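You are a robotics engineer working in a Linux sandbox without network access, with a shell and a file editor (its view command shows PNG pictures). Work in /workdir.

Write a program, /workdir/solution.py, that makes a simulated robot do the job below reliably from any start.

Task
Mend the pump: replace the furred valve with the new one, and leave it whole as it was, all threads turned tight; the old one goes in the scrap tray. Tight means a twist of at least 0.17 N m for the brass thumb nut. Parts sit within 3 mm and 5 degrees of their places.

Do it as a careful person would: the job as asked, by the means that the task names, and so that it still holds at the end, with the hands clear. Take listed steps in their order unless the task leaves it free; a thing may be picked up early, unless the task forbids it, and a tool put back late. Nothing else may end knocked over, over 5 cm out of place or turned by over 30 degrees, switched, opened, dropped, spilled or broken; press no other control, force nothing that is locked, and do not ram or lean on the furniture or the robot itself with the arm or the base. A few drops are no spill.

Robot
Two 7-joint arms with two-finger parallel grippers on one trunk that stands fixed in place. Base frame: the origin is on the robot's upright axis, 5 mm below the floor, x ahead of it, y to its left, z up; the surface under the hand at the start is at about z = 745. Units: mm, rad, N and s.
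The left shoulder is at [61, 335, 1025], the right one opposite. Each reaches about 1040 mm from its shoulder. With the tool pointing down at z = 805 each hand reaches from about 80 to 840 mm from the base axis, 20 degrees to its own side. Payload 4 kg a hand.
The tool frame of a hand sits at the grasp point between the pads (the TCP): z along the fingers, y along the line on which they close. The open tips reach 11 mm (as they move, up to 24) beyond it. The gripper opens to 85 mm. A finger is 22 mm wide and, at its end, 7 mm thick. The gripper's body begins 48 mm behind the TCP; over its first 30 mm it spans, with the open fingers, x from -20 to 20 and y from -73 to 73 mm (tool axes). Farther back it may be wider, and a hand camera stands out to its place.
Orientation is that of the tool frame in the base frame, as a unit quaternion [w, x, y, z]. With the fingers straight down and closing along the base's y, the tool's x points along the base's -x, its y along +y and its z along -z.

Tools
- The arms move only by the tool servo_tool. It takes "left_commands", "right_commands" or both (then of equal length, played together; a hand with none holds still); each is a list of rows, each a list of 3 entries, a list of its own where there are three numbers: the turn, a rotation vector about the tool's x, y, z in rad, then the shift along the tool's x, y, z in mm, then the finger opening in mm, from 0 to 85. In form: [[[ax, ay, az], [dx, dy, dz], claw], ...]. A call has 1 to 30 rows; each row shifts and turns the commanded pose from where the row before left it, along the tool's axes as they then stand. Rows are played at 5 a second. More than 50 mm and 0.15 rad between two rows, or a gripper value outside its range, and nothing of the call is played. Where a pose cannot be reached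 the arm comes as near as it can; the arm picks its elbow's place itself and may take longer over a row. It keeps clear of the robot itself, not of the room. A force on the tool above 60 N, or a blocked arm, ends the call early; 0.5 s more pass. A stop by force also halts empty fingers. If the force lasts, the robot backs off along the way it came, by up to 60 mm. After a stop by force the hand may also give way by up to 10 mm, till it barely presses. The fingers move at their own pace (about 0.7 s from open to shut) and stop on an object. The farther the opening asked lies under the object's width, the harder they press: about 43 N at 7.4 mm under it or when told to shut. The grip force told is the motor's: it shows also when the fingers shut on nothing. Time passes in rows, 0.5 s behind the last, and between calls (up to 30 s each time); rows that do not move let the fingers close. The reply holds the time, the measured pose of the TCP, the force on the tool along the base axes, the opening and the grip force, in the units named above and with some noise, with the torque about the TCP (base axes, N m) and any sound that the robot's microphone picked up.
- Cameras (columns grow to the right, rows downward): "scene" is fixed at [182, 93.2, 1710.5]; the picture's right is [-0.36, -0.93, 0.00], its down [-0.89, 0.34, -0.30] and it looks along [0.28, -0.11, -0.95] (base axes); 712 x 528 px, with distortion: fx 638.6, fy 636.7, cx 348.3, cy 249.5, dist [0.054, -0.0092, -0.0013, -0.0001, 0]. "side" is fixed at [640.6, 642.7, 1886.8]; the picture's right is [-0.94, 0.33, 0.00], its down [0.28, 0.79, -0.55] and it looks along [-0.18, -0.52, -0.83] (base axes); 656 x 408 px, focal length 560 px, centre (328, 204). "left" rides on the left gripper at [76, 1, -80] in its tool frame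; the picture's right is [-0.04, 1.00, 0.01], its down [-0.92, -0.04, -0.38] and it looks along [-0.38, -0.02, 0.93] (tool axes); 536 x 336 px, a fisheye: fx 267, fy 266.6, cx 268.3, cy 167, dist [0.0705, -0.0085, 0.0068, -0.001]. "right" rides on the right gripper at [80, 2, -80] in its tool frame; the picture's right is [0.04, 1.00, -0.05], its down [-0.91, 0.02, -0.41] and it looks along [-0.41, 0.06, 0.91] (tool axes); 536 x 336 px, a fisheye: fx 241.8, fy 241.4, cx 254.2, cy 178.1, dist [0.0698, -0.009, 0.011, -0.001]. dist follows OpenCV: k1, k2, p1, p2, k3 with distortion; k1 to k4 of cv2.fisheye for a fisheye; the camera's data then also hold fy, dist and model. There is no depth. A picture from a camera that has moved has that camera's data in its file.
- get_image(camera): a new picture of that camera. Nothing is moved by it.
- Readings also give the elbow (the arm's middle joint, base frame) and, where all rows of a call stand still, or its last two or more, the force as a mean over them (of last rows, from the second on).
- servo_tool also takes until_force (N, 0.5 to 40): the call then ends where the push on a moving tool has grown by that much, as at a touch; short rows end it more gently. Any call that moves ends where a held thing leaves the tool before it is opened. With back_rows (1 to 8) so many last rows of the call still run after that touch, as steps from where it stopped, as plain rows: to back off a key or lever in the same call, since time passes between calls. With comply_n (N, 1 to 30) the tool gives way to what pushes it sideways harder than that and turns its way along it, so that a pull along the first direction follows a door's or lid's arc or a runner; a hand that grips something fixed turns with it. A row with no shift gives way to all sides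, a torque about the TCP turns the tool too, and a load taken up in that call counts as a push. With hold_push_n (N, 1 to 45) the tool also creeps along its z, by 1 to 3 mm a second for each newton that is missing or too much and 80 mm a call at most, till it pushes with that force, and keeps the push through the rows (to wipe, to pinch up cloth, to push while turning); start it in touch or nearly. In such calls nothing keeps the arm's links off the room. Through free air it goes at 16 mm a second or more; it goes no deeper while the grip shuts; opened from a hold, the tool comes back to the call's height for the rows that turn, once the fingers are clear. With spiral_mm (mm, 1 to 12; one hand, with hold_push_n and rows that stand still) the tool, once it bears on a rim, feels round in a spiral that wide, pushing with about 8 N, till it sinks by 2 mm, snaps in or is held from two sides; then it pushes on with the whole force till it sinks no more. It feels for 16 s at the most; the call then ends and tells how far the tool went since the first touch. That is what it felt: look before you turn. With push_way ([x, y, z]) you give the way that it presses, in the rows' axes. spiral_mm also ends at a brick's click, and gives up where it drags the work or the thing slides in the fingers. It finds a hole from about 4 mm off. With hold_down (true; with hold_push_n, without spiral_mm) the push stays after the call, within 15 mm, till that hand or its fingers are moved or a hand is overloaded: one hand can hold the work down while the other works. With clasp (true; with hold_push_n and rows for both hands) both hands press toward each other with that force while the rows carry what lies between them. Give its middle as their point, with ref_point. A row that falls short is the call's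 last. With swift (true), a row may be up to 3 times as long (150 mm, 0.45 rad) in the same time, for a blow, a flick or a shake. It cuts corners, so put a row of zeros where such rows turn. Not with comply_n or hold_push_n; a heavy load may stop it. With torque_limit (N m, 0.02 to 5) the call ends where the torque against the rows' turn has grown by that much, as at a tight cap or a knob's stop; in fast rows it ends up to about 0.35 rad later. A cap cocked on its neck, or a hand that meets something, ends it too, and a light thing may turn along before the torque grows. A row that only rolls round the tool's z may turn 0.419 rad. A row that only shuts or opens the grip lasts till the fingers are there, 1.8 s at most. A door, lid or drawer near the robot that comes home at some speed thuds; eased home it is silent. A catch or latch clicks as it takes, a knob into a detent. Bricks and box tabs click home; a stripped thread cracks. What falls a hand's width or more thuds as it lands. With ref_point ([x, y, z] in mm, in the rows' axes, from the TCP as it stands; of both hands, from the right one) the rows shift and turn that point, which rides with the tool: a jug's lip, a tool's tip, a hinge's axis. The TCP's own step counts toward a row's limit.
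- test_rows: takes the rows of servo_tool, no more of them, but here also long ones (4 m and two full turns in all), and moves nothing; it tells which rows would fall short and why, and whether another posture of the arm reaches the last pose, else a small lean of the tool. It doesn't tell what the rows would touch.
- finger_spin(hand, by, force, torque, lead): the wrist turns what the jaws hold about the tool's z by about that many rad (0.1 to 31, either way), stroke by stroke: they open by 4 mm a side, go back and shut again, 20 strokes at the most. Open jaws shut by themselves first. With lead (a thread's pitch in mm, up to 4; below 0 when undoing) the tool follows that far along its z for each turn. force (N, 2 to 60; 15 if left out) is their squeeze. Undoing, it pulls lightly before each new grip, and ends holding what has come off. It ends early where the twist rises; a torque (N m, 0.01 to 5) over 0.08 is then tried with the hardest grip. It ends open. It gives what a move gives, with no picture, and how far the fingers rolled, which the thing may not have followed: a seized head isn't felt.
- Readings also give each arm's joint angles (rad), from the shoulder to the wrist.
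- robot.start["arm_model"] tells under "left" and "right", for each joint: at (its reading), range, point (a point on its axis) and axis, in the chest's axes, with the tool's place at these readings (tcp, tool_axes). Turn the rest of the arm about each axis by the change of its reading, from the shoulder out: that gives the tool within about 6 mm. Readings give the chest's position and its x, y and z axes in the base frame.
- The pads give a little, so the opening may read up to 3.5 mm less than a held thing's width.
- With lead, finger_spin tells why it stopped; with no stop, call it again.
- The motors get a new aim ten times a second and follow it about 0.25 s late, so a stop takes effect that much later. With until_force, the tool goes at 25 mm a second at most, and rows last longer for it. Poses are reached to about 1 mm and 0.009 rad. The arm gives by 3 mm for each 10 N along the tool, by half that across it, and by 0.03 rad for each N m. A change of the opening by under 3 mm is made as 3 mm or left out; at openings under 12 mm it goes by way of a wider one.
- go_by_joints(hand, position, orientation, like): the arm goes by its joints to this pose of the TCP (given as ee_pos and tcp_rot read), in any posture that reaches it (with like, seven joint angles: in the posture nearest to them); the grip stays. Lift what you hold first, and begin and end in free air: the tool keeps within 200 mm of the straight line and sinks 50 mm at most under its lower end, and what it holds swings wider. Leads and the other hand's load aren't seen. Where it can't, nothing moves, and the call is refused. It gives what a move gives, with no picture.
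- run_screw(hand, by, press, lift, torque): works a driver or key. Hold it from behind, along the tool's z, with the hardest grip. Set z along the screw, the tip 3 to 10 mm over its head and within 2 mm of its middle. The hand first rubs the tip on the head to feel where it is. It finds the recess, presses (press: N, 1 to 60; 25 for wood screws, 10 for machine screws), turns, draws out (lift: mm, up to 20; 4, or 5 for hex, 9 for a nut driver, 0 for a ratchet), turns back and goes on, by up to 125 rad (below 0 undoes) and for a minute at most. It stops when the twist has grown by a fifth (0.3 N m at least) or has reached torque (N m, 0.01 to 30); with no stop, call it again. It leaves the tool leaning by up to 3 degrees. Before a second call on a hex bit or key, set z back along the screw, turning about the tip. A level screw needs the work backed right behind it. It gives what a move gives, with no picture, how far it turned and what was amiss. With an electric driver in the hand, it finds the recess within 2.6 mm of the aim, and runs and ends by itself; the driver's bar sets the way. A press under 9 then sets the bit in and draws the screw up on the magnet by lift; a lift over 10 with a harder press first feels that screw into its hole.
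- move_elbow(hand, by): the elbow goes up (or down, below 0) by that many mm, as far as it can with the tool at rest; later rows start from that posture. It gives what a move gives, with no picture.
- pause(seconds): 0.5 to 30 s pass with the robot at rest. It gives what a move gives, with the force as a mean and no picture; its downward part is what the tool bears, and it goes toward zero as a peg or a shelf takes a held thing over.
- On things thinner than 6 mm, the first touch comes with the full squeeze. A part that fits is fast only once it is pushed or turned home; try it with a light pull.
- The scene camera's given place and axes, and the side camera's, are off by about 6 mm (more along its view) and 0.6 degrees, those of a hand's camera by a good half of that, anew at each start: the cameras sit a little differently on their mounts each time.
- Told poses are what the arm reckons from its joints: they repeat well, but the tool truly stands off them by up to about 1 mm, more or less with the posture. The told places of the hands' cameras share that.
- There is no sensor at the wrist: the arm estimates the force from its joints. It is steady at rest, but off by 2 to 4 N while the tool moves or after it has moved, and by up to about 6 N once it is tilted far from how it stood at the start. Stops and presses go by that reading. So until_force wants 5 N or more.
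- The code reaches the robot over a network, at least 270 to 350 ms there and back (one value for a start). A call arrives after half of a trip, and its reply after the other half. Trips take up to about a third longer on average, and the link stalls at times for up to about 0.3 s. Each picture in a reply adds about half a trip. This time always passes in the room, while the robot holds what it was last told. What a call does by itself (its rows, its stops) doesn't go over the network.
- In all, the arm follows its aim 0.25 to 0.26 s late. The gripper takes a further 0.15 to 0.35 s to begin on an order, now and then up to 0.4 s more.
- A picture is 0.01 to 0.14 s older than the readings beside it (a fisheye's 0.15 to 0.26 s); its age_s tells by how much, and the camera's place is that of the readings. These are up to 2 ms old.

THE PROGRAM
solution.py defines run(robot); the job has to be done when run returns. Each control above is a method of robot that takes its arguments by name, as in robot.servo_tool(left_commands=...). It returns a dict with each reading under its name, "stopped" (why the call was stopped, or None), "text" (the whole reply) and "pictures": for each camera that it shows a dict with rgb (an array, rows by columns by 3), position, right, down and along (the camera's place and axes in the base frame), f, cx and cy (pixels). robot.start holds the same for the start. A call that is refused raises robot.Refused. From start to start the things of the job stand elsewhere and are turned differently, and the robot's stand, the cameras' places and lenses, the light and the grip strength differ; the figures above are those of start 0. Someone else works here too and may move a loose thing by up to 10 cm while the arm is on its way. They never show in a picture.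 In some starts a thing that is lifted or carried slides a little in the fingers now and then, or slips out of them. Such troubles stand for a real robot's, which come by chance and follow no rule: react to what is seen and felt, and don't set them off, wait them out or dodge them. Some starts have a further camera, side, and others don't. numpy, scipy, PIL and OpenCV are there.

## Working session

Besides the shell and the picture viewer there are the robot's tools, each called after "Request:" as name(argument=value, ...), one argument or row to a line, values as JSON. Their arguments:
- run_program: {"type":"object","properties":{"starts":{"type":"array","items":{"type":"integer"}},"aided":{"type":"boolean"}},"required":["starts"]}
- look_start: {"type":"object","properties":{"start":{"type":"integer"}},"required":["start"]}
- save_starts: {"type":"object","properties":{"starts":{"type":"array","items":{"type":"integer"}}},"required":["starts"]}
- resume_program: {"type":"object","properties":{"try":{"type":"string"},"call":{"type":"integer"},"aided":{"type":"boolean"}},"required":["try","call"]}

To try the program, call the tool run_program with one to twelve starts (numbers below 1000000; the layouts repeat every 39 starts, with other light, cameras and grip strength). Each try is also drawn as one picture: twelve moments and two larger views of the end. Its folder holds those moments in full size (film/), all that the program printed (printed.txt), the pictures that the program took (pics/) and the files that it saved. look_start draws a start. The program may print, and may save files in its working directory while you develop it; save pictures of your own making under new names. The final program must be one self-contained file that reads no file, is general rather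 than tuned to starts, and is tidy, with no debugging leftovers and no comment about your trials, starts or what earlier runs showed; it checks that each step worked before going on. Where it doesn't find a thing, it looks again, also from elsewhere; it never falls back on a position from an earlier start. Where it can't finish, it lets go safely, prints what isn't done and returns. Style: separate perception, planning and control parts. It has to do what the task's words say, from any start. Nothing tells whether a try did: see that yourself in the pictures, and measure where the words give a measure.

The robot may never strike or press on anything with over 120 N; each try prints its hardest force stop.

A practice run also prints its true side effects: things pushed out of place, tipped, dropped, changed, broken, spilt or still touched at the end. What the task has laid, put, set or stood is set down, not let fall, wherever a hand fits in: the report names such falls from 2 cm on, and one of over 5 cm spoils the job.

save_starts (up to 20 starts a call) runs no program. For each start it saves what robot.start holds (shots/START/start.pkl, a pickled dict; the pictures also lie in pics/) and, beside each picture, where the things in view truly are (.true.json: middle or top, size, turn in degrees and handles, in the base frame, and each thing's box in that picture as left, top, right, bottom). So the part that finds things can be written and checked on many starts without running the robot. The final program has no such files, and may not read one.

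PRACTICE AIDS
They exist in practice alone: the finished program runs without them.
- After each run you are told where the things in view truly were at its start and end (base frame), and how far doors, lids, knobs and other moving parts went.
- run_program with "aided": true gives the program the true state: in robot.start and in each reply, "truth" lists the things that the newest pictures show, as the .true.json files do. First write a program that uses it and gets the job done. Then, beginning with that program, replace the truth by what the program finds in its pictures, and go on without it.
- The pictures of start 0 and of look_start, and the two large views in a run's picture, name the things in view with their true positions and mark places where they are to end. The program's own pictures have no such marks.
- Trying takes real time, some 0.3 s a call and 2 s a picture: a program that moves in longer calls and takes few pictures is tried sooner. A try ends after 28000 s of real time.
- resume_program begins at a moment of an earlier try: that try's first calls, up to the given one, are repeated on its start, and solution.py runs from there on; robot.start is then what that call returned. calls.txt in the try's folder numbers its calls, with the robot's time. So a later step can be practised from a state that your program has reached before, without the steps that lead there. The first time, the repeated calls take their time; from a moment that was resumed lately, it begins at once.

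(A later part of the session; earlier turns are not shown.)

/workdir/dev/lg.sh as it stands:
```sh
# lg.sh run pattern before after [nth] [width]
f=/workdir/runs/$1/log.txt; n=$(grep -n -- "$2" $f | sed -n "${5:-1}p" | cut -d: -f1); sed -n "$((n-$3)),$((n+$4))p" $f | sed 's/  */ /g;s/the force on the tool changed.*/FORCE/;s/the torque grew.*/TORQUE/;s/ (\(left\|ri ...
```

Request:
run_program(
  starts=[20,36,10,11,12,14,15,16,17,18,22,23],
  aided=true,
)

```text
start 20: the program ran to its end; ended at 1045 s after 314 calls; force stops 0; side effects: none; picture: runs/018_start20/film.png
truly, at the start (base frame, mm): valve middle [628.0, 159.0, 746.0], turned 141.0 degrees; pump head middle [673.0, 1.0, 851.0], turned -57.0 degrees; brass thumb nut middle [706.0, 23.0, 850.0], turned -143.0 degrees; brass thumb nut middle [618.0, 11.0, 849.0], turned -57.0 degrees; brass thumb nut middle [661.0, -54.0, 851.0], turned 110.0 degrees; pump scrap top [706.0, -160.0, 738.0], turned 97.0 degrees
truly, at the end (base frame, mm): valve middle [665.0, -5.0, 834.0], turned 124.0 degrees; pump head middle [673.0, 1.0, 851.0], turned -57.0 degrees; brass thumb nut middle [706.0, 23.0, 849.0], turned 65.0 degrees; brass thumb nut middle [618.0, 11.0, 849.0], turned 84.0 degrees; brass thumb nut middle [661.0, -54.0, 849.0], turned 36.0 degrees; furred valve middle [707.0, -160.0, 750.0], turned -57.0 degrees; pump scrap top [706.0, -160.0, 738.0], turned 97.0 degrees; white plug middle [658.0, 489.0, 740.0], turned -57.0 degrees; red plug middle [697.0, 430.0, 740.0], turned -57.0 degrees
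The pump is mended.
real 1053 s, clock 1044, calls 314

start 36: the program ran to its end; ended at 1193 s after 364 calls; force stops 0; side effects: none; picture: runs/018_start36/film.png
truly, at the start (base frame, mm): valve middle [560.0, 128.0, 751.0], turned -127.0 degrees; pump head middle [665.0, -8.0, 854.0], turned -97.0 degrees; brass thumb nut middle [704.0, -13.0, 854.0], turned -159.0 degrees; brass thumb nut middle [630.0, 35.0, 854.0], turned -51.0 degrees; brass thumb nut middle [621.0, -41.0, 853.0], turned -97.0 degrees; pump scrap top [584.0, -113.0, 743.0], turned -144.0 degrees; spacer tube middle [553.0, -263.0, 787.0], turned -112.0 degrees; spacer tube middle [535.0, -309.0, 787.0], turned -112.0 degrees; spacer tube middle [516.0, -354.0, 787.0], turned -112.0 degrees; spacer holder middle [535.0, -309.0, 752.0], turned -112.0 degrees; sealing washer middle [465.0, -326.0, 744.0], turned -96.0 degrees; sealing washer middle [454.0, -430.0, 744.0], turned -123.0 degrees; scrap tray middle [584.0, -113.0, 751.0], turned -144.0 degrees; vent dome middle [701.0, -311.0, 760.0], turned -110.0 degrees; sealing washer middle [509.0, -506.0, 744.0], turned -136.0 degrees; thumb nut middle [465.0, -571.0, 747.0], turned -136.0 degrees
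truly, at the end (base frame, mm): valve middle [656.0, -7.0, 838.0], turned -157.0 degrees; pump head middle [665.0, -8.0, 854.0], turned -97.0 degrees; brass thumb nut middle [704.0, -13.0, 853.0], turned 55.0 degrees; brass thumb nut middle [630.0, 35.0, 853.0], turned 92.0 degrees; brass thumb nut middle [621.0, -41.0, 853.0], turned -69.0 degrees; furred valve middle [584.0, -115.0, 755.0], turned -132.0 degrees; pump scrap top [585.0, -114.0, 743.0], turned -143.0 degrees; thumb nut middle [465.0, -571.0, 747.0], turned -136.0 degrees; sealing washer middle [509.0, -506.0, 744.0], turned -136.0 degrees; sealing washer middle [454.0, -430.0, 744.0], turned -123.0 degrees; spacer tube middle [516.0, -354.0, 787.0], turned -112.0 degrees; vent base middle [648.0, -597.0, 788.0], turned -138.0 degrees; spacer tube middle [535.0, -309.0, 787.0], turned -112.0 degrees; sealing washer middle [465.0, -326.0, 744.0], turned -96.0 degrees; fan wheel middle [533.0, -819.0, 750.0], turned -97.0 degrees; spacer holder middle [535.0, -309.0, 752.0], turned -112.0 degrees
Setback: the thumb nut slipped out of the fingers.
Setback: the thumb nut does not sit on its stud.
The pump is mended.
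real 1220 s, clock 1193, calls 364

start 10: the program ran to its end; ended at 1080 s after 348 calls; force stops 0; side effects: none; picture: runs/018_start10/film.png
truly, at the start (base frame, mm): valve middle [469.0, 77.0, 743.0], turned -162.0 degrees; pump head middle [545.0, -78.0, 848.0], turned -76.0 degrees; brass thumb nut middle [584.0, -68.0, 847.0], turned -76.0 degrees; brass thumb nut middle [497.0, -50.0, 847.0], turned -76.0 degrees; brass thumb nut middle [515.0, -125.0, 847.0], turned -76.0 degrees; pump scrap top [681.0, -105.0, 735.0], turned 34.0 degrees; spacer tube middle [587.0, -414.0, 782.0], turned -105.0 degrees; spacer tube middle [574.0, -465.0, 782.0], turned -105.0 degrees; spacer tube middle [560.0, -515.0, 782.0], turned -105.0 degrees; sealing washer middle [505.0, -469.0, 735.0], turned -72.0 degrees; spacer holder middle [574.0, -465.0, 745.0], turned -105.0 degrees; sealing washer middle [488.0, -521.0, 735.0], turned -77.0 degrees; vent dome middle [751.0, -394.0, 751.0], turned -24.0 degrees; scrap tray middle [681.0, -105.0, 743.0], turned 34.0 degrees
truly, at the end (base frame, mm): valve middle [536.0, -80.0, 831.0], turned -134.0 degrees; pump head middle [545.0, -77.0, 848.0], turned -76.0 degrees; brass thumb nut middle [584.0, -68.0, 847.0], turned 43.0 degrees; brass thumb nut middle [497.0, -50.0, 847.0], turned 43.0 degrees; brass thumb nut middle [515.0, -125.0, 847.0], turned 31.0 degrees; furred valve middle [680.0, -107.0, 747.0], turned -76.0 degrees; pump scrap top [681.0, -105.0, 735.0], turned 34.0 degrees; spacer tube middle [560.0, -515.0, 782.0], turned -105.0 degrees; spacer tube middle [574.0, -465.0, 782.0], turned -105.0 degrees; sealing washer middle [488.0, -521.0, 735.0], turned -77.0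 degrees; sealing washer middle [549.0, -641.0, 735.0], turned -40.0 degrees; sealing washer middle [505.0, -469.0, 735.0], turned -72.0 degrees; thumb nut middle [542.0, -693.0, 739.0], turned -32.0 degrees; spacer tube middle [587.0, -414.0, 782.0], turned -105.0 degrees; spacer holder middle [574.0, -465.0, 745.0], turned -105.0 degrees; vent base middle [719.0, -657.0, 780.0], turned -35.0 degrees
The pump is mended.
real 1164 s, clock 1080, calls 348

start 11: the program ran to its end; ended at 959 s after 316 calls; force stops 0; side effects: none; picture: runs/018_start11/film.png
truly, at the start (base frame, mm): valve middle [524.0, -142.0, 761.0], turned 61.0 degrees; pump head middle [412.0, -74.0, 863.0], turned -91.0 degrees; brass thumb nut middle [451.0, -74.0, 863.0], turned -135.0 degrees; brass thumb nut middle [374.0, -35.0, 863.0], turned 156.0 degrees; brass thumb nut middle [372.0, -111.0, 863.0], turned -23.0 degrees; pump scrap top [298.0, -176.0, 753.0], turned 37.0 degrees; spacer tube middle [345.0, -397.0, 798.0], turned -91.0 degrees; spacer tube middle [344.0, -448.0, 798.0], turned -91.0 degrees; vent dome middle [535.0, -426.0, 768.0], turned -48.0 degrees; spacer tube middle [343.0, -498.0, 798.0], turned -91.0 degrees; spacer holder middle [344.0, -448.0, 762.0], turned -91.0 degrees; sealing washer middle [277.0, -485.0, 753.0], turned -97.0 degrees; leaflet middle [765.0, -153.0, 873.0], turned -88.0 degrees; leaflet middle [747.0, -616.0, 873.0], turned -102.0 degrees; sealing washer middle [229.0, -459.0, 753.0], turned -85.0 degrees; vent base middle [436.0, -683.0, 798.0], turned -132.0 degrees
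truly, at the end (base frame, mm): valve middle [403.0, -74.0, 847.0], turned 89.0 degrees; pump head middle [413.0, -74.0, 863.0], turned -91.0 degrees; brass thumb nut middle [451.0, -74.0, 862.0], turned 85.0 degrees; brass thumb nut middle [374.0, -35.0, 862.0], turned 85.0 degrees; brass thumb nut middle [372.0, -111.0, 862.0], turned -120.0 degrees; furred valve middle [298.0, -175.0, 765.0], turned -71.0 degrees; pump scrap top [298.0, -176.0, 753.0], turned 37.0 degrees; spacer tube middle [343.0, -498.0, 798.0], turned -91.0 degrees; spacer tube middle [344.0, -448.0, 798.0], turned -91.0 degrees; vent base middle [436.0, -683.0, 798.0], turned -132.0 degrees; spacer tube middle [345.0, -397.0, 798.0], turned -91.0 degrees; spacer holder middle [344.0, -448.0, 762.0], turned -91.0 degrees; vent dome middle [535.0, -426.0, 768.0], turned -48.0 degrees; sealing washer middle [277.0, -485.0, 753.0], turned -97.0 degrees; sealing washer middle [245.0, -577.0, 753.0], turned -143.0 degrees; thumb nut middle [239.0, -635.0, 757.0], turned -113.0 degrees
The pump is mended.
real 981 s, clock 959, calls 316

start 12: the program ran to its end; ended at 1076 s after 342 calls; force stops 0; side effects: none; picture: runs/018_start12/film.png
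truly, at the start (base frame, mm): valve middle [420.0, 72.0, 748.0], turned -114.0 degrees; pump head middle [528.0, 65.0, 851.0], turned -83.0 degrees; brass thumb nut middle [567.0, 69.0, 849.0], turned -83.0 degrees; brass thumb nut middle [485.0, 98.0, 851.0], turned 90.0 degrees; brass thumb nut middle [493.0, 22.0, 851.0], turned 77.0 degrees; pump scrap top [537.0, -107.0, 740.0], turned -85.0 degrees; spacer tube middle [499.0, -255.0, 786.0], turned -83.0 degrees; spacer tube middle [505.0, -307.0, 786.0], turned -83.0 degrees; scrap tray middle [537.0, -107.0, 749.0], turned -85.0 degrees; spacer tube middle [511.0, -359.0, 786.0], turned -83.0 degrees; sealing washer middle [441.0, -311.0, 740.0], turned -46.0 degrees; spacer holder middle [505.0, -307.0, 750.0], turned -83.0 degrees; sealing washer middle [407.0, -385.0, 740.0], turned -99.0 degrees
truly, at the end (base frame, mm): valve middle [519.0, 63.0, 834.0], turned -143.0 degrees; pump head middle [528.0, 64.0, 851.0], turned -83.0 degrees; brass thumb nut middle [567.0, 69.0, 849.0], turned 144.0 degrees; brass thumb nut middle [485.0, 98.0, 849.0], turned 61.0 degrees; brass thumb nut middle [493.0, 22.0, 849.0], turned -104.0 degrees; furred valve middle [537.0, -107.0, 752.0], turned -83.0 degrees; pump scrap top [537.0, -107.0, 740.0], turned -85.0 degrees; thumb nut middle [487.0, -518.0, 744.0], turned -72.0 degrees; spacer tube middle [511.0, -359.0, 786.0], turned -83.0 degrees; sealing washer middle [461.0, -413.0, 740.0], turned -51.0 degrees; sealing washer middle [407.0, -385.0, 740.0], turned -99.0 degrees; vent base middle [634.0, -515.0, 785.0], turned -79.0 degrees; spacer tube middle [505.0, -307.0, 786.0], turned -83.0 degrees; fan wheel middle [588.0, -755.0, 746.0], turned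 -83.0 degrees; sealing washer middle [441.0, -311.0, 740.0], turned -46.0 degrees; spacer holder middle [505.0, -307.0, 750.0], turned -83.0 degrees
Setback: the pump head is no longer where it was.
The pump is mended.
real 1083 s, clock 1076, calls 342

start 14: the program ran to its end; ended at 1001 s after 324 calls; force stops 0; side effects: none; picture: runs/018_start14/film.png
truly, at the start (base frame, mm): valve middle [375.0, 154.0, 754.0], turned 173.0 degrees; pump head middle [483.0, 62.0, 854.0], turned -85.0 degrees; brass thumb nut middle [520.0, 65.0, 852.0], turned -85.0 degrees; brass thumb nut middle [442.0, 95.0, 854.0], turned -177.0 degrees; brass thumb nut middle [448.0, 22.0, 853.0], turned 177.0 degrees; pump scrap top [354.0, 16.0, 746.0], turned 3.0 degrees; spacer tube middle [447.0, -203.0, 792.0], turned -120.0 degrees; spacer tube middle [421.0, -247.0, 792.0], turned -120.0 degrees; scrap tray middle [354.0, 16.0, 754.0], turned 3.0 degrees; spacer tube middle [395.0, -291.0, 792.0], turned -120.0 degrees; spacer holder middle [421.0, -247.0, 756.0], turned -120.0 degrees; leaflet middle [756.0, 84.0, 877.0], turned -86.0 degrees; vent dome middle [612.0, -318.0, 762.0], turned -61.0 degrees; sealing washer middle [336.0, -328.0, 746.0], turned -92.0 degrees; sealing washer middle [345.0, -374.0, 746.0], turned -124.0 degrees
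truly, at the end (base frame, mm): valve middle [474.0, 61.0, 838.0], turned 155.0 degrees; pump head middle [483.0, 62.0, 854.0], turned -85.0 degrees; brass thumb nut middle [520.0, 65.0, 852.0], turned -157.0 degrees; brass thumb nut middle [442.0, 95.0, 852.0], turned -75.0 degrees; brass thumb nut middle [448.0, 22.0, 852.0], turned 161.0 degrees; furred valve middle [354.0, 15.0, 758.0], turned -85.0 degrees; pump scrap top [354.0, 16.0, 746.0], turned 3.0 degrees; thumb nut middle [370.0, -519.0, 750.0], turned -90.0 degrees; sealing washer middle [400.0, -484.0, 746.0], turned -92.0 degrees; vent base middle [571.0, -526.0, 791.0], turned -128.0 degrees; fly screen middle [614.0, -708.0, 776.0], turned -35.0 degrees; fan wheel middle [517.0, -760.0, 752.0], turned -85.0 degrees; sealing washer middle [345.0, -374.0, 746.0], turned -124.0 degrees; spacer tube middle [395.0, -291.0, 792.0], turned -120.0 degrees; sealing washer middle [336.0, -328.0, 746.0], turned -92.0 degrees; white plug middle [704.0, 497.0, 749.0], turned -85.0 degrees
The pump is mended.
real 1032 s, clock 1001, calls 324

start 15: the program ran to its end; ended at 1121 s after 342 calls; force stops 0; side effects: none; picture: runs/018_start15/film.png
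truly, at the start (base frame, mm): valve middle [467.0, 175.0, 747.0], turned 108.0 degrees; pump head middle [488.0, -2.0, 846.0], turned -93.0 degrees; brass thumb nut middle [526.0, -4.0, 845.0], turned -93.0 degrees; brass thumb nut middle [453.0, 37.0, 845.0], turned -161.0 degrees; brass thumb nut middle [449.0, -36.0, 846.0], turned -98.0 degrees; pump scrap top [380.0, -135.0, 740.0], turned -60.0 degrees; spacer tube middle [402.0, -318.0, 787.0], turned -76.0 degrees; spacer tube middle [414.0, -369.0, 787.0], turned -76.0 degrees; scrap tray middle [380.0, -135.0, 748.0], turned -60.0 degrees; spacer tube middle [427.0, -420.0, 787.0], turned -76.0 degrees; sealing washer middle [327.0, -308.0, 740.0], turned -93.0 degrees; spacer holder middle [414.0, -369.0, 750.0], turned -76.0 degrees; vent dome middle [575.0, -328.0, 756.0], turned -107.0 degrees
truly, at the end (base frame, mm): valve middle [479.0, -2.0, 830.0], turned 87.0 degrees; pump head middle [488.0, -2.0, 846.0], turned -93.0 degrees; brass thumb nut middle [526.0, -4.0, 845.0], turned -30.0 degrees; brass thumb nut middle [453.0, 37.0, 845.0], turned -41.0 degrees; brass thumb nut middle [449.0, -36.0, 845.0], turned 98.0 degrees; furred valve middle [378.0, -137.0, 751.0], turned -93.0 degrees; pump scrap top [380.0, -135.0, 740.0], turned -60.0 degrees; spacer tube middle [427.0, -420.0, 787.0], turned -76.0 degrees; vent base middle [444.0, -610.0, 785.0], turned -87.0 degrees; thumb nut middle [334.0, -537.0, 744.0], turned -143.0 degrees; spacer tube middle [414.0, -369.0, 787.0], turned -76.0 degrees; sealing washer middle [291.0, -477.0, 740.0], turned -150.0 degrees; spacer tube middle [402.0, -318.0, 787.0], turned -76.0 degrees; spacer holder middle [414.0, -369.0, 750.0], turned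 -76.0 degrees; fly screen middle [546.0, -809.0, 774.0], turned -103.0 degrees; fan wheel middle [408.0, -820.0, 746.0], turned -93.0 degrees
The pump is mended.
real 1185 s, clock 1121, calls 342

start 16: the program ran to its end; ended at 1033 s after 326 calls; force stops 0; side effects: none; picture: runs/018_start16/film.png
truly, at the start (base frame, mm): valve middle [553.0, -67.0, 743.0], turned 74.0 degrees; pump head middle [584.0, 73.0, 848.0], turned -40.0 degrees; brass thumb nut middle [610.0, 104.0, 848.0], turned 85.0 degrees; brass thumb nut middle [529.0, 68.0, 847.0], turned 156.0 degrees; brass thumb nut middle [589.0, 17.0, 847.0], turned -40.0 degrees; pump scrap top [707.0, -32.0, 735.0], turned -31.0 degrees; scrap tray middle [707.0, -32.0, 743.0], turned -31.0 degrees; spacer tube middle [777.0, -170.0, 781.0], turned -23.0 degrees
truly, at the end (base frame, mm): valve middle [578.0, 66.0, 831.0], turned 80.0 degrees; pump head middle [585.0, 73.0, 848.0], turned -40.0 degrees; brass thumb nut middle [610.0, 104.0, 847.0], turned 60.0 degrees; brass thumb nut middle [529.0, 68.0, 847.0], turned 74.0 degrees; brass thumb nut middle [589.0, 17.0, 847.0], turned 165.0 degrees; furred valve middle [709.0, -31.0, 747.0], turned -40.0 degrees; pump scrap top [707.0, -32.0, 735.0], turned -31.0 degrees; white plug middle [431.0, 537.0, 737.0], turned -40.0 degrees; red plug middle [485.0, 492.0, 737.0], turned -40.0 degrees
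The pump is mended.
real 1074 s, clock 1033, calls 326

start 17: the program ran to its end; ended at 1014 s after 315 calls; force stops 0; side effects: none; picture: runs/018_start17/film.png
truly, at the start (base frame, mm): valve middle [494.0, 126.0, 757.0], turned 166.0 degrees; pump head middle [579.0, 2.0, 857.0], turned -76.0 degrees; brass thumb nut middle [616.0, 11.0, 856.0], turned 178.0 degrees; brass thumb nut middle [534.0, 30.0, 856.0], turned -76.0 degrees; brass thumb nut middle [551.0, -43.0, 856.0], turned -76.0 degrees; pump scrap top [572.0, -159.0, 750.0], turned 146.0 degrees; spacer tube middle [603.0, -304.0, 796.0], turned -76.0 degrees; scrap tray middle [572.0, -159.0, 758.0], turned 146.0 degrees; spacer tube middle [615.0, -354.0, 796.0], turned -76.0 degrees; sealing washer middle [533.0, -338.0, 750.0], turned -55.0 degrees
truly, at the end (base frame, mm): valve middle [570.0, 0.0, 841.0], turned 163.0 degrees; pump head middle [579.0, 2.0, 857.0], turned -76.0 degrees; brass thumb nut middle [616.0, 11.0, 856.0], turned 143.0 degrees; brass thumb nut middle [534.0, 30.0, 856.0], turned -171.0 degrees; brass thumb nut middle [551.0, -43.0, 856.0], turned -177.0 degrees; furred valve middle [574.0, -158.0, 761.0], turned -76.0 degrees; pump scrap top [572.0, -159.0, 750.0], turned 146.0 degrees; sealing washer middle [529.0, -538.0, 750.0], turned -66.0 degrees; thumb nut middle [611.0, -552.0, 753.0], turned -96.0 degrees; spacer tube middle [627.0, -405.0, 796.0], turned -76.0 degrees; sealing washer middle [524.0, -390.0, 750.0], turned -77.0 degrees; spacer tube middle [615.0, -354.0, 796.0], turned -76.0 degrees; sealing washer middle [533.0, -338.0, 750.0], turned -55.0 degrees; spacer tube middle [603.0, -304.0, 796.0], turned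 -76.0 degrees; spacer holder middle [615.0, -354.0, 759.0], turned -76.0 degrees
The pump is mended.
real 1055 s, clock 1013, calls 315

start 18: the program ran to its end; ended at 1137 s after 346 calls; force stops 0; side effects: none; picture: runs/018_start18/film.png
truly, at the start (base frame, mm): valve middle [372.0, 101.0, 742.0], turned -96.0 degrees; pump head middle [439.0, -38.0, 845.0], turned -90.0 degrees; brass thumb nut middle [478.0, -38.0, 844.0], turned 120.0 degrees; brass thumb nut middle [400.0, 1.0, 845.0], turned 16.0 degrees; brass thumb nut middle [400.0, -76.0, 844.0], turned -156.0 degrees; pump scrap top [350.0, -165.0, 734.0], turned 67.0 degrees; spacer tube middle [356.0, -317.0, 778.0], turned -79.0 degrees; spacer tube middle [365.0, -365.0, 778.0], turned -79.0 degrees; scrap tray middle [350.0, -165.0, 742.0], turned 67.0 degrees; spacer tube middle [374.0, -414.0, 778.0], turned -79.0 degrees; spacer holder middle [365.0, -365.0, 743.0], turned -79.0 degrees; vent dome middle [551.0, -364.0, 749.0], turned -57.0 degrees
truly, at the end (base frame, mm): valve middle [429.0, -37.0, 828.0], turned -90.0 degrees; pump head middle [439.0, -37.0, 845.0], turned -90.0 degrees; brass thumb nut middle [478.0, -38.0, 843.0], turned -167.0 degrees; brass thumb nut middle [400.0, 1.0, 843.0], turned 154.0 degrees; brass thumb nut middle [400.0, -76.0, 843.0], turned 37.0 degrees; furred valve middle [349.0, -163.0, 746.0], turned -130.0 degrees; pump scrap top [350.0, -165.0, 734.0], turned 67.0 degrees; vent base middle [430.0, -627.0, 779.0], turned -136.0 degrees; spacer tube middle [374.0, -414.0, 778.0], turned -79.0 degrees; thumb nut middle [283.0, -636.0, 738.0], turned -80.0 degrees; spacer tube middle [365.0, -365.0, 778.0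], turned -79.0 degrees; sealing washer middle [278.0, -546.0, 734.0], turned -98.0 degrees; sealing washer middle [310.0, -469.0, 734.0], turned -44.0 degrees; fly screen middle [518.0, -791.0, 767.0], turned -122.0 degrees; sealing washer middle [301.0, -408.0, 734.0], turned -87.0 degrees; spacer tube middle [356.0, -317.0, 778.0], turned -79.0 degrees
The pump is mended.
real 1224 s, clock 1136, calls 346

start 22: the program ran to its end; ended at 1517 s after 475 calls; force stops 0; side effects: none; picture: runs/018_start22/film.png
truly, at the start (base frame, mm): valve middle [437.0, 292.0, 761.0], turned -170.0 degrees; pump head middle [472.0, 106.0, 867.0], turned -87.0 degrees; brass thumb nut middle [512.0, 108.0, 866.0], turned -130.0 degrees; brass thumb nut middle [430.0, 143.0, 865.0], turned -87.0 degrees; brass thumb nut middle [434.0, 65.0, 866.0], turned -17.0 degrees; pump scrap top [453.0, -53.0, 752.0], turned -84.0 degrees; spacer tube middle [417.0, -215.0, 801.0], turned -86.0 degrees; scrap tray middle [453.0, -53.0, 760.0], turned -84.0 degrees; spacer tube middle [421.0, -269.0, 801.0], turned -86.0 degrees; sealing washer middle [350.0, -241.0, 753.0], turned -85.0 degrees; spacer tube middle [424.0, -323.0, 801.0], turned -86.0 degrees; spacer holder middle [421.0, -269.0, 763.0], turned -86.0 degrees
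truly, at the end (base frame, mm): valve middle [463.0, 105.0, 850.0], turned -147.0 degrees; pump head middle [472.0, 106.0, 867.0], turned -87.0 degrees; brass thumb nut middle [512.0, 108.0, 865.0], turned 79.0 degrees; brass thumb nut middle [430.0, 143.0, 865.0], turned 133.0 degrees; brass thumb nut middle [434.0, 65.0, 865.0], turned 121.0 degrees; furred valve middle [453.0, -54.0, 764.0], turned -87.0 degrees; pump scrap top [453.0, -53.0, 752.0], turned -84.0 degrees; fly screen middle [582.0, -634.0, 782.0], turned -117.0 degrees; fan wheel middle [481.0, -716.0, 758.0], turned -87.0 degrees; thumb nut middle [337.0, -435.0, 756.0], turned -78.0 degrees; vent base middle [591.0, -460.0, 797.0], turned -116.0 degrees; sealing washer middle [366.0, -395.0, 753.0], turned -109.0 degrees; spacer tube middle [424.0, -323.0, 801.0], turned -86.0 degrees; sealing washer middle [322.0, -357.0, 753.0], turned -48.0 degrees; spacer tube middle [421.0, -269.0, 801.0], turned -86.0 degrees; white plug middle [707.0, 534.0, 755.0], turned -87.0 degrees
Setback: the pump head has shifted in the fingers.
Setback: a thumb nut jammed before it was down.
Setback: a thumb nut jammed before it was down.
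The pump is mended.
real 1574 s, clock 1516, calls 475

start 23: the program ran to its end; ended at 1132 s after 368 calls; force stops 0; side effects: none; picture: runs/018_start23/film.png
truly, at the start (base frame, mm): valve middle [389.0, -12.0, 755.0], turned -95.0 degrees; pump head middle [506.0, -22.0, 858.0], turned -57.0 degrees; brass thumb nut middle [539.0, 0.0, 856.0], turned -57.0 degrees; brass thumb nut middle [452.0, -11.0, 856.0], turned -57.0 degrees; brass thumb nut middle [494.0, -75.0, 858.0], turned -15.0 degrees; pump scrap top [594.0, 97.0, 747.0], turned -92.0 degrees; scrap tray middle [594.0, 97.0, 755.0], turned -92.0 degrees; spacer tube middle [638.0, -335.0, 788.0], turned -35.0 degrees
truly, at the end (base frame, mm): valve middle [498.0, -26.0, 841.0], turned -117.0 degrees; pump head middle [506.0, -22.0, 858.0], turned -57.0 degrees; brass thumb nut middle [539.0, 0.0, 856.0], turned -170.0 degrees; brass thumb nut middle [452.0, -11.0, 856.0], turned -174.0 degrees; brass thumb nut middle [494.0, -75.0, 856.0], turned 57.0 degrees; furred valve middle [597.0, 97.0, 759.0], turned -57.0 degrees; pump scrap top [594.0, 97.0, 747.0], turned -92.0 degrees; white plug middle [494.0, 467.0, 749.0], turned -57.0 degrees; red plug middle [533.0, 408.0, 749.0], turned -57.0 degrees; sealing washer middle [641.0, -520.0, 747.0], turned -38.0 degrees; sealing washer middle [600.0, -409.0, 747.0], turned -24.0 degrees; sealing washer middle [664.0, -470.0, 747.0], turned -72.0 degrees; spacer tube middle [638.0, -335.0, 788.0], turned -35.0 degrees; spacer tube middle [676.0, -362.0, 788.0], turned -35.0 degrees; spacer tube middle [714.0, -388.0, 788.0], turned -35.0 degrees; thumb nut middle [755.0, -586.0, 750.0], turned -115.0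 degrees
Setback: the new valve slipped out of the fingers.
Setback: the new valve slipped out of the fingers.
The pump is mended.
real 1224 s, clock 1132, calls 368
```

```bash
cd /workdir && sed -i 's/ (\\(left\\|right\\) hand)\/\//&;s\/ q \\[[^]]*\\]\/\//' dev/lg.sh; sh dev/lg.sh 018_start36 'left the tool' 0 6 1 200; sh dev/lg.sh 018_start36 'does not sit' 14 1 1 200; grep "PIC.*check_hold" runs/018_start36/log.txt | cut -c1-200; echo; sh dev/lg.sh 018_start22 'jammed' 72 1 1 150
```

```text
 219 651.5 . r 15 [526.8 36.8 873. ] y-4 l0.2 F [-1.4 -0.7 -0.5] T 0.03 w 0.0 g 30.0 stopped in row 5: the held thing left the tool; the commanded pose is now the measured one
 219 651.5 ! start_thread Trouble('the thumb nut slipped out of the fingers')
 219 651.5 > fetch thumb nut [703.7 -12.3 861.1]
 219 651.5 > locate thumb nut
 220 653.6 . r 4 [526.1 36.6 906.4] y-4 l0.2 F [-0.2 -0.4 0.2] T 0.11 w 85.0 g 0.0
 221 653.6 PIC 40 search []
 221 653.6 > candidates thumb nut View
 229 666.2 . r 5 [530.4 -57.8 741.4] y-60 l0.2 F [ 0.6 -0.3 0.1] T -0.03 w 38.1 g 0.0
 229 666.2 < approach False
 230 667.9 . r 1 [530.9 -57.7 741.9] y-60 l0.2 F [-0.1 -0.5 1.3] T 0.04 w 24.1 g 43.3
 231 669.1 . r 2 [530.3 -57.8 746.4] y-60 l0.2 F [-0.3 0.5 -1.4] T -0.06 w 24.1 g 42.5
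 231 669.1 > start_thread 0
 232 673.4 . r 17 [703.5 -12.5 865.5] y-4 l1.4 F [-0.8 0.1 -1.1] T 0.0 w 24.1 g 43.4
 232 673.4 > check_hold
 233 673.4 PIC 44 check_hold [('brass t', [703.0, -13.0, 870.0], -84.0, 1)]
 233 673.4 fit thumb nut 1 rays d [-0. 0. -2.2] dyaw 0.0 [Pose([703.4 -12.4 861.1] yaw 56.4 tilt 0.0 s0.00) 0.02]
 233 673.4 > feel 856.44 3
 233 673.4 > approach [703.7 -12.3 847.4] 1.50 5.00 12.00
 234 676.7 . r 12 [703.6 -12.6 853.9] y-4 l0.9 F [0.1 0.6 0. ] T -0.06 w 23.4 g 42.7 stopped in row 9: FORCE
 234 676.7 < approach True
 234 676.7 < feel -2.54
 234 676.7 ! start_thread Trouble('the thumb nut does not sit on its stud')
 234 676.7 > park
 182  581.1       PIC 28 check_hold [('valve', [656.0, -6.0, 853.0], -157.0, 0)]
 202  617.1       PIC 35 check_hold [('valve', [656.0, -7.0, 838.0], -157.0, 0), ('pump he', [665.0, -8.0, 885.0], -97.0, 0)]
 233  673.4       PIC 44 check_hold [('brass t', [703.0, -13.0, 870.0], -84.0, 1)]
 255  726.3       PIC 49 check_hold [('brass t', [704.0, -13.0, 870.0], -80.0, 1)]
 293  885.0       PIC 54 check_hold [('brass t', [631.0, 34.0, 869.0], -45.0, 1)]
 332 1049.2       PIC 59 check_hold [('brass t', [621.0, -41.0, 869.0], 162.0, 0)]
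sed: invalid option -- '7'
Usage: sed [OPTION]... {script-only-if-no-other-script} [input-file]...

  -n, --quiet, --silent
                 suppress automatic printing of pattern space
      --debug
                 annotate program execution
  -e script, --expression=script
                 add the script to the commands to be executed
  -f script-file, --file=script-file
                 add the contents of script-file to the commands to be executed
  --follow-symlinks
                 follow symlinks when processing in place
  -i[SUFFIX], --in-place[=SUFFIX]
                 edit files in place (makes backup if SUFFIX supplied)
  -l N, --line-length=N
                 specify the desired line-wrap length for the 'l' command
  --posix
                 disable all GNU extensions.
  -E, -r, --regexp-extended
                 use extended regular expressions in the script
                 (for portability use POSIX -E).
  -s, --separate
                 consider files as separate rather than as a single,
                 continuous long stream.
      --sandbox
                 operate in sandbox mode (disable e/r/w commands).
  -u, --unbuffered
                 load minimal amounts of data from the input files and flush
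                 the output buffers more often
  -z, --null-data
                 separate lines by NUL characters
      --help     display this help and exit
      --version  output version information and exit

If no -e, --expression, -f, or --file option is given, then the first
non-option argument is taken as the sed script to interpret.  All
remaining arguments are names of input files; if no input files are
specified, then the standard input is read.

GNU sed home page: <https://www.gnu.org/software/sed/>.
General help using GNU software: <https://www.gnu.org/gethelp/>.
```

```bash
cd /workdir && sh dev/lg.sh 018_start36 'left the tool' 0 16 1 200 | tail -12;  grep -n "> tighten\|> unscrew\|> start_thread\|< feel" runs/018_start22/log.txt | tail -28 | cut -c1-80
```

```text
 221 653.6 PIC 40 search []
 221 653.6 > candidates thumb nut View
 221 653.6 < candidates [Pose([530.5 -57.4 739.7] yaw 0.0 tilt 0.0 s0.63)]
 221 653.6 > measure thumb nut Pose([530.5 -57.4 739.7] yaw 0.0 tilt 0.0 s0.63)
 222 655.9 . r 2 [524.1 -12.5 906.2] y8 l0.2 F [-0.5 -0.1 -1.2] T 0.05 w 85.0 g 0.0
 223 655.9 PIC 41 measure [('brass t', [530.0, -58.0, 747.0], -141.0, 0), ('brass t', [503.0, -23.0, 747.0], -106.0, 0)]
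 224 657.8 . r 3 [ 536.4 -101.7 906.6] y8 l0.1 F [0.4 0.5 1.2] T 0.04 w 85.0 g 0.0
 225 657.8 PIC 42 measure [('brass t', [530.0, -58.0, 747.0], -141.0, 0), ('furred ', [584.0, -115.0, 755.0], -132.0, 0)]
 225 657.8 fit thumb nut 2 rays d [-0.5 -0. -1.4] dyaw 0.0 [Pose([530. -57.4 738.3] yaw 0.0 tilt 0.0 s0.00) 0.04]
 225 657.8 < measure Pose([530. -57.4 738.3] yaw 0.0 tilt 0.0 s0.00)
 225 657.8 > pick_up thumb nut -1.05 0.00
 226 662.3 . r 16 [530.7 -57.9 796.1] y-60 l0.3 F [-0.7 -1.5 1.1] T -0.05 w 38.1 g 0.0
375: 182  548.8    < feel -0.40
426: 204  591.1     < feel -0.18
461: 220  629.3    < feel -0.47
468: 223  636.3   < feel 0.10
495: 236  660.9   > start_thread 0
504: 239  667.5    < feel -0.69
509: 241  674.1   > tighten 0
521: 249  702.0   < feel 2.22
530: 253  713.6   > unscrew 0
553: 262  743.3     < feel 0.23
579: 275  768.8   > start_thread 0
588: 278  776.0    < feel -0.60
593: 280  782.7   > tighten 0
633: 316  949.6   < feel -2.88
659: 328  970.2   > start_thread 1
668: 331  977.3    < feel -0.70
673: 333  984.2   > tighten 1
699: 355 1083.3   < feel -0.88
707: 358 1093.4   > unscrew 1
750: 379 1176.3     < feel 0.63
776: 392 1196.2   > start_thread 1
785: 395 1203.1    < feel 0.21
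790: 397 1209.7   > tighten 1
820: 423 1341.7   < feel -2.58
847: 436 1368.7   > start_thread 2
856: 439 1375.9    < feel -1.19
861: 441 1382.8   > tighten 2
889: 465 1497.4   < feel -2.98
```

```bash
cd /workdir && f() { sed -n "$1" runs/018_start22/log.txt | sed 's/  */ /g;s/the force on the tool changed.*/FORCE/;s/ q \[[^]]*\]//' | cut -c1-190; }; f 486,545p; f 593,640p | grep -v approach;  f 659,706p
```

```text
 231 654.3 . l 18 [560.4 199.3 803.7] y-56 l0.3 F [ 2. -0.9 0. ] T -0.19 w 38.1 g 0.0
 232 654.3 PIC 44 pick_up [('brass t', [561.0, 198.0, 756.0], 169.0, 0)]
 232 654.3 fit thumb nut 1 rays d [ 1.4 -0.3 0. ] dyaw 0.0 [Pose([562.2 198.2 747.5] yaw 303.8 tilt 0.0 s0.00) 0.02]
 233 656.3 . l 3 [562.2 198.2 770.2] y-56 l0.3 F [ 1. -2. 1.6] T -0.1 w 38.1 g 0.1
 233 656.3 > approach [562.2 198.2 749.6]
 234 658.2 . l 5 [562.7 198.3 750.2] y-56 l0.3 F [ 0.3 -0.8 1. ] T -0.19 w 38.1 g 0.0
 234 658.2 < approach False
 235 659.7 . l 1 [562.7 198.2 750.1] y-56 l0.3 F [ 0.4 -0.9 0.8] T -0.2 w 24.1 g 32.4
 236 660.9 . l 2 [562.2 198.5 755. ] y-56 l0.3 F [ 0.6 -0.2 -2.3] T -0.25 w 24.1 g 32.2
 236 660.9 > start_thread 0
 237 664.4 . l 13 [512.8 108.1 876.2] y-56 l0.2 F [ 0.7 -0.7 1.6] T -0.03 w 24.1 g 31.6
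 237 664.4 > check_hold
 238 664.4 PIC 45 check_hold [('brass t', [511.0, 109.0, 883.0], 169.0, 0)]
 238 664.4 fit thumb nut 1 rays d [-0.3 -0.2 -0.5] dyaw 0.0 [Pose([512.5 107.9 873.1] yaw 303.9 tilt 0.0 s0.00) 0.14]
 238 664.4 > feel 866.39 3
 238 664.4 > approach [512.8 108.5 857.4] 1.50 5.00 12.00
 239 667.5 . l 13 [513.9 108.3 865.7] y-56 l0.3 F [ 1.9 0. -2.4] T 0.13 w 24.1 g 32.6 stopped in row 8 (left hand): FORCE
 239 667.5 < approach True
 239 667.5 < feel -0.69
 240 672.8 . l 19 [513.7 108.8 865. ] y4 l0.3 F [ 0.9 -0.7 -4.4] T -0.1 w 24.1 g 31.6
 240 672.8 > thread_holds
 241 674.1 . l 2 [513.7 108.8 865. ] y4 l0.2 F [ 4.7 -1.6 -14.6] T -0.08 w 24.1 g 31.5
 241 674.1 < thread_holds True
 241 674.1 > tighten 0
 242 681.3 . l 18 [513.4 109. 866.9] y-56 l0.3 F [ 3. -1. -1.] T -0.27 w 24.1 g 32.2
 243 687.9 . l 18 [513. 109.4 865.9] y78 l0.2 F [-1.1 -0.2 0.6] T -0.18 w 24.1 g 32.2 stopped in row 14 (left hand): the torque grew by the amount asked; the commanded pose is now the measur
 244 693.0 . l 10 [512.7 109.2 864.5] y-156 l0.2 F [-0.1 -0.3 0.1] T -0.22 w 24.8 g 31.7
 245 694.5 . l 25 [512.7 109.2 864.5] y-160 l0.2 F [ 0.6 -1.3 0.1] T -0.11 w 24.8 g 31.7 stopped in row 3 (left hand): the torque grew by the amount asked; the commanded pose is now the meas
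 246 696.0 . l 3 [512.7 109.3 864.4] y-164 l0.2 F [ 0.6 -0.5 -0.2] T -0.08 w 24.8 g 31.7
 247 697.3 . l 1 [512.7 109.2 864.5] y-164 l0.2 F [ 1. -0.9 -0.2] T -0.14 w 34.8 g 0.0
 248 699.6 . l 7 [513.1 108.8 884.4] y-164 l0.4 F [ 0.1 -0.3 1.2] T -0.09 w 0.0 g 25.7
 248 699.6 > feel 874.58 6
 248 699.6 > approach [512.8 108.5 862.6] 1.50 5.00 18.00
 249 702.0 . l 15 [512.2 108.2 876.8] y-164 l0.4 F [ 1.2 -1.1 2.6] T -0.02 w 0.0 g 26.0 stopped in row 7 (left hand): FORCE
 249 702.0 < approach True
 249 702.0 < feel 2.22
 249 702.0 > take_hold_of_nut 0 -2.62
 249 702.0 > take_hold thumb nut 0.07
 250 708.9 . l 30 [512.3 108.3 918.6] y4 l0.2 F [ 0.2 -1.4 1. ] T -0.04 w 34.0 g 0.1
 251 710.5 . l 3 [513. 108.6 882.3] y4 l0.0 F [0.6 0.6 1.4] T -0.05 w 34.0 g 0.1
 251 710.5 > approach [512.8 108.5 864. ]
 252 712.1 . l 4 [512.3 108.3 864.1] y4 l0.1 F [ 0.7 -1.2 0.8] T -0.18 w 34.0 g 0.1
 252 712.1 < approach False
 253 713.6 . l 1 [512.4 108.8 864.3] y4 l0.0 F [0.6 1.2 1.1] T -0.11 w 24.4 g 31.7
 253 713.6 > unscrew 0
 254 719.2 . l 14 [513.1 109.4 865.3] y-56 l0.0 F [ 3.1 2.2 -0.7] T -0.36 w 24.4 g 31.5
 254 719.2 > thread_holds
 255 720.5 . l 2 [513.1 109.5 865.3] y-56 l0.2 F [ 5.2 1.3 -10. ] T -0.34 w 24.4 g 32.0
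 255 720.5 < thread_holds True
 256 727.5 . l 18 [513. 108.9 864.6] y4 l0.3 F [0.9 0.6 1.4] T -0.25 w 24.4 g 32.3
 257 732.6 . l 14 [513.3 108.5 866.5] y-56 l0.3 F [1.9 1.7 0. ] T -0.24 w 24.4 g 31.9
 257 732.6 > thread_holds
 258 733.9 . l 2 [512.2 107.7 871.3] y-56 l0.3 F [ 0.5 -0.9 0.1] T -0.2 w 24.4 g 31.4
 258 733.9 < thread_holds False
 258 733.9 > approach [512.8 108.5 883.5] 10
 259 735.4 . l 3 [513. 107.8 883.8] y-56 l0.3 F [ 0.6 -0.2 -0.6] T -0.17 w 24.4 g 31.7
 259 735.4 < approach False
 259 735.4 > park
 259 735.4 > set_down [596.9 123.9 747.5]
 260 738.5 . l 11 [596.3 124.2 785.3] y-46 l0.1 F [0.2 0.2 0.5] T -0.07 w 24.4 g 31.8
 280 782.7 > tighten 0
 281 790.0 . l 18 [513.5 109. 865.1] y-56 l0.1 F [ 1.9 -1.8 1. ] T -0.08 w 24.4 g 31.7
 282 795.1 . l 18 [512.8 108.7 864.3] y4 l0.2 F [-2.3 -0.9 0. ] T -0.12 w 24.1 g 31.8
 283 802.6 . l 18 [513.8 108.7 863.8] y-56 l0.3 F [1.5 0. 0.5] T -0.27 w 24.1 g 31.7
 284 805.4 . l 18 [512.7 108.5 863.5] y-123 l0.1 F [ 0.6 -0.3 0.7] T -0.12 w 24.1 g 31.7 stopped in row 5 (left hand): the torque grew by the amount asked; the commanded pose is now the meas
 285 808.8 . l 6 [512.3 108.8 863.1] y-156 l0.5 F [-0.1 0.1 -0.4] T -0.08 w 24.4 g 32.1
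 286 814.7 . l 25 [511.8 109.3 862.9] y147 l0.4 F [-0.9 1.1 0.4] T -0.19 w 24.4 g 31.8
 287 819.7 . l 11 [513.6 108.9 863.8] y-56 l0.5 F [2.9 0.6 0.2] T -0.29 w 24.4 g 31.7
 288 822.0 . l 18 [512.8 108.7 863.6] y-113 l0.4 F [ 1.4 -0.4 0.5] T -0.16 w 24.4 g 31.9 stopped in row 5 (left hand): the torque grew by the amount asked; the commanded pose is now the meas
 289 825.5 . l 6 [512.6 109.1 862.8] y-156 l0.3 F [ 0.2 -0.1 0.1] T -0.16 w 24.8 g 31.7
 290 832.6 . l 25 [512.6 109. 862.6] y147 l0.2 F [ 0.2 -1.3 -0.2] T -0.13 w 24.8 g 32.1
 291 837.7 . l 11 [513.6 108.6 862.2] y-56 l0.3 F [ 2. -0.2 -1.6] T -0.24 w 24.4 g 31.5
 292 840.9 . l 18 [512.4 108.4 861.9] y-138 l0.1 F [-1.6 0.2 -1.2] T 0.01 w 24.4 g 32.0 stopped in row 6 (left hand): the torque grew by the amount asked; the commanded pose is now the measu
 293 844.0 . l 5 [512.6 108.8 862. ] y-156 l0.3 F [ 0.6 -1.2 -0.2] T -0.22 w 24.8 g 31.5
 294 850.7 . l 25 [512.6 108.9 861.9] y147 l0.3 F [ 0.7 -0.8 0.3] T -0.29 w 24.8 g 31.7
 295 855.8 . l 11 [513.6 108.8 861.8] y-56 l0.3 F [2.3 0.4 0.6] T -0.15 w 24.8 g 31.7
 296 861.9 . l 18 [512.8 108.8 860.8] y4 l0.1 F [0.8 1.1 0.2] T -0.07 w 24.8 g 31.7
 297 869.2 . l 18 [513.2 109.1 861.4] y-56 l0.3 F [0.3 0.8 2. ] T -0.31 w 24.8 g 31.4
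 298 870.6 . l 18 [513.1 109.1 861.3] y-80 l0.4 F [1.9 0. 1. ] T -0.35 w 24.8 g 31.7 stopped in row 3 (left hand): the torque grew by the amount asked; the commanded pose is now the measured
 299 874.4 . l 8 [513.2 109.3 859.9] y-156 l0.3 F [0.9 0.4 0.5] T -0.11 w 24.4 g 31.6
 300 880.2 . l 25 [513.1 108.7 859.7] y147 l0.2 F [ 0.7 -0.7 -0.1] T -0.16 w 24.1 g 31.6
 301 885.4 . l 11 [513.3 109.3 859.6] y-56 l0.2 F [3.1 0.6 1.3] T 0.07 w 24.8 g 31.5
 302 890.6 . l 18 [512.5 108.9 858.6] y3 l0.2 F [-1.5 -1.4 1.4] T -0.11 w 24.8 g 31.9
 303 897.9 . l 18 [513.3 109.2 858.9] y-56 l0.1 F [ 3.1 -0.9 0.3] T -0.28 w 24.8 g 31.3
 304 900.5 . l 18 [512.9 108.9 858.3] y-115 l0.3 F [ 0.5 -1.2 0.8] T -0.09 w 24.8 g 31.5 stopped in row 4 (left hand): the torque grew by the amount asked; the commanded pose is now the meas
 305 904.3 . l 6 [512.7 108.9 858.8] y-156 l0.4 F [1.4 0.8 0. ] T -0.09 w 24.4 g 31.5
 306 910.2 . l 25 [512.7 108.9 858.6] y147 l0.3 F [ 0.5 -0.3 0. ] T -0.21 w 24.4 g 31.1
 307 915.5 . l 11 [513.3 109.1 858.7] y-56 l0.6 F [ 3.5 -0.7 -0.1] T -0.11 w 24.4 g 32.1
 308 920.6 . l 18 [512.7 108.9 857.6] y4 l0.3 F [-1. -1.4 0.7] T 0.0 w 24.4 g 32.4
 309 927.8 . l 18 [513.6 109.1 858.8] y-56 l0.1 F [ 2.8 -0.5 1.3] T 0.0 w 24.4 g 32.1
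 310 932.5 . l 18 [512.4 108.5 858.5] y60 l0.4 F [-0.3 0.9 0.2] T -0.32 w 24.4 g 32.0 stopped in row 16 (left hand): the torque grew by the amount asked; the commanded pose is now the measur
 311 937.4 . l 11 [512.1 108.7 858.7] y-156 l0.2 F [-1.4 2.1 1. ] T 0.01 w 24.8 g 31.6
 312 940.8 . l 25 [512.9 109.3 858.2] y180 l0.2 F [-0.1 1. -0.7] T -0.15 w 24.4 g 31.7 stopped in row 12 (left hand): the torque grew by the amount asked; the commanded pose is now the measu
 313 942.2 . l 3 [513.2 109.4 858.2] y176 l0.1 F [ 0.7 -1.2 -0.1] T 0.26 w 24.8 g 32.0
 314 943.8 . l 1 [513.2 109.3 858.2] y175 l0.1 F [ 0. -1.1 -0.4] T -0.05 w 34.8 g 0.1
 315 946.3 . l 8 [512.6 108.6 884.3] y175 l0.1 F [1.1 0.1 0.6] T -0.34 w 0.0 g 25.8
 315 946.3 > feel 874.58 6
 316 949.6 . l 15 [513.2 108. 871.7] y175 l0.0 F [0.8 0.2 2. ] T -0.03 w 0.0 g 26.0 stopped in row 12 (left hand): FORCE
 316 949.6 < feel -2.88
 316 949.6 < attempt True
 316 949.6 > attempt free_hand fit_nut{'index': 1}
 316 949.6 > fetch thumb nut [430.2 143.6 871.7]
 316 949.6 > locate thumb nut
 317 952.1 . l 8 [378.4 210.9 918.5] y175 l0.4 F [ 0.5 -1. 0.6] T 0.03 w 85.1 g 0.1
 318 952.1 PIC 51 search [('brass t', [378.0, 211.0, 756.0], 139.0, 0)]
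 318 952.1 > candidates thumb nut View
 328 970.2 > start_thread 1
 329 973.7 . l 13 [429.4 143.2 876. ] y-57 l0.3 F [ 1.7 -0.5 0.9] T -0.21 w 24.1 g 32.0
 329 973.7 > check_hold
 330 973.7 PIC 55 check_hold [('brass t', [428.0, 143.0, 883.0], 138.0, 0)]
 330 973.7 fit thumb nut 1 rays d [0. 0. 0.4] dyaw 0.0 [Pose([429.4 143.2 874.2] yaw 302.8 tilt 0.0 s0.00) 0.01]
 330 973.7 > feel 866.00 3
 330 973.7 > approach [430.2 143.6 857. ] 1.50 5.00 12.00
 331 977.3 . l 13 [431. 143.4 865.3] y-57 l0.3 F [0.8 0.2 0.9] T -0.19 w 24.1 g 32.1 stopped in row 11 (left hand): FORCE
 331 977.3 < approach True
 331 977.3 < feel -0.70
 332 982.8 . l 19 [430.6 143.7 864.4] y3 l0.3 F [1.2 1.4 2.2] T -0.16 w 24.1 g 32.0
 332 982.8 > thread_holds
 333 984.2 . l 2 [430.6 143.8 864.4] y3 l0.3 F [ 3.5 -1.1 -10.1] T -0.2 w 24.1 g 32.2
 333 984.2 < thread_holds True
 333 984.2 > tighten 1
 334 991.1 . l 18 [431. 143.6 865.2] y-57 l0.3 F [2.9 0.6 0.8] T -0.25 w 24.1 g 31.9
 335 994.7 . l 18 [429.1 143.6 864.4] y-165 l0.3 F [ 0.3 -0.4 1.1] T -0.23 w 24.1 g 31.8 stopped in row 7 (left hand): the torque grew by the amount asked; the commanded pose is now the meas
 336 997.8 . l 5 [430. 143.8 863.9] y-157 l0.3 F [-0.2 0.2 0.9] T -0.04 w 24.8 g 31.7
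 337 1003.6 . l 25 [429.9 143.9 863.7] y146 l0.1 F [-0.3 1.3 -0.3] T -0.02 w 24.8 g 32.6
 338 1008.5 . l 11 [430.7 143.8 863.9] y-57 l0.2 F [ 2. -1.5 1.2] T -0.23 w 24.8 g 31.7
 339 1012.0 . l 18 [429.5 143.7 863.5] y-172 l0.3 F [-0.4 -1.3 0.3] T -0.31 w 24.8 g 32.0 stopped in row 8 (left hand): the torque grew by the amount asked; the commanded pose is now the mea
 340 1015.0 . l 5 [430.3 143.7 863.2] y-157 l0.3 F [ 0.9 -1.1 1. ] T -0.08 w 24.1 g 31.8
 341 1020.9 . l 25 [430.2 143.4 863. ] y146 l0.3 F [ 0.7 -1.7 -0.8] T 0.0 w 24.1 g 31.7
 342 1026.1 . l 11 [430.9 143.7 863.5] y-56 l0.2 F [3.1 0.9 2.1] T -0.17 w 24.8 g 31.8
 343 1031.6 . l 18 [430.1 143.6 862.2] y3 l0.3 F [-0.9 -0.4 0.8] T -0.23 w 24.8 g 31.5
 344 1038.4 . l 18 [431.1 143.5 862.3] y-56 l0.3 F [ 0.7 -1.2 0.3] T -0.17 w 24.8 g 32.2
 345 1045.5 . l 18 [430.3 143.8 861.4] y3 l0.2 F [-0.6 -1.5 0.1] T -0.13 w 24.8 g 31.6
 346 1052.8 . l 18 [430.8 143.9 861.5] y-56 l0.3 F [2.2 0.8 0.2] T -0.2 w 24.8 g 31.4
 347 1058.3 . l 18 [429.9 143.7 860.5] y3 l0.0 F [-1. -0.7 0.2] T -0.2 w 24.4 g 31.3
 348 1065.4 . l 18 [430.8 144.1 860.9] y-56 l0.3 F [4. 0.7 0.8] T -0.24 w 24.4 g 31.7
 349 1067.4 . l 18 [430.2 143.9 860.4] y-111 l0.1 F [ 1.2 -1.5 1.4] T -0.05 w 24.4 g 32.2 stopped in row 4 (left hand): the torque grew by the amount asked; the commanded pose is now the mea
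 350 1070.9 . l 7 [430.2 143.9 860.4] y-157 l0.3 F [0.2 0.9 0.9] T -0.3 w 24.8 g 32.1
 351 1075.1 . l 25 [430.1 143.9 860.3] y176 l0.4 F [ 1.1 -2.1 0.7] T -0.12 w 24.8 g 31.5 stopped in row 13 (left hand): the torque grew by the amount asked; the commanded pose is now the mea
 352 1076.6 . l 3 [430.2 143.9 860.3] y172 l0.4 F [-0.1 -1.3 0.4] T -0.08 w 24.8 g 31.8
 353 1078.1 . l 1 [430.1 143.8 860.3] y171 l0.4 F [-0.1 -1.3 0.1] T -0.21 w 34.8 g 0.0
 354 1080.4 . l 7 [430.4 143.5 884.5] y171 l0.3 F [ 0.2 -1. -0.2] T -0.1 w 0.0 g 25.2
 354 1080.4 > feel 874.58 6
 354 1080.4 > approach [430.2 143.6 862.6] 1.50 5.00 18.00
 355 1083.3 . l 15 [430.3 143.6 873.7] y172 l0.2 F [ 0.7 -0.6 1.6] T -0.24 w 0.0 g 25.9 stopped in row 10 (left hand): FORCE
 355 1083.3 < approach True
 355 1083.3 < feel -0.88
 355 1083.3 > take_hold_of_nut 1 -2.62
 355 1083.3 > take_hold thumb nut 0.06
 356 1090.2 . l 30 [430.1 143.9 879.1] y3 l0.3 F [ 0.9 -0.4 1.3] T -0.09 w 34.0 g 0.0
 356 1090.2 > approach [430.2 143.6 860.9]
 357 1091.9 . l 4 [429.9 143.2 861. ] y3 l0.3 F [ 0.1 -0.2 1. ] T -0.05 w 34.0 g 0.0
 357 1091.9 < approach False
 358 1093.4 . l 1 [429.9 143.7 861.1] y3 l0.3 F [0.2 1.1 1.4] T -0.05 w 24.1 g 31.9
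```

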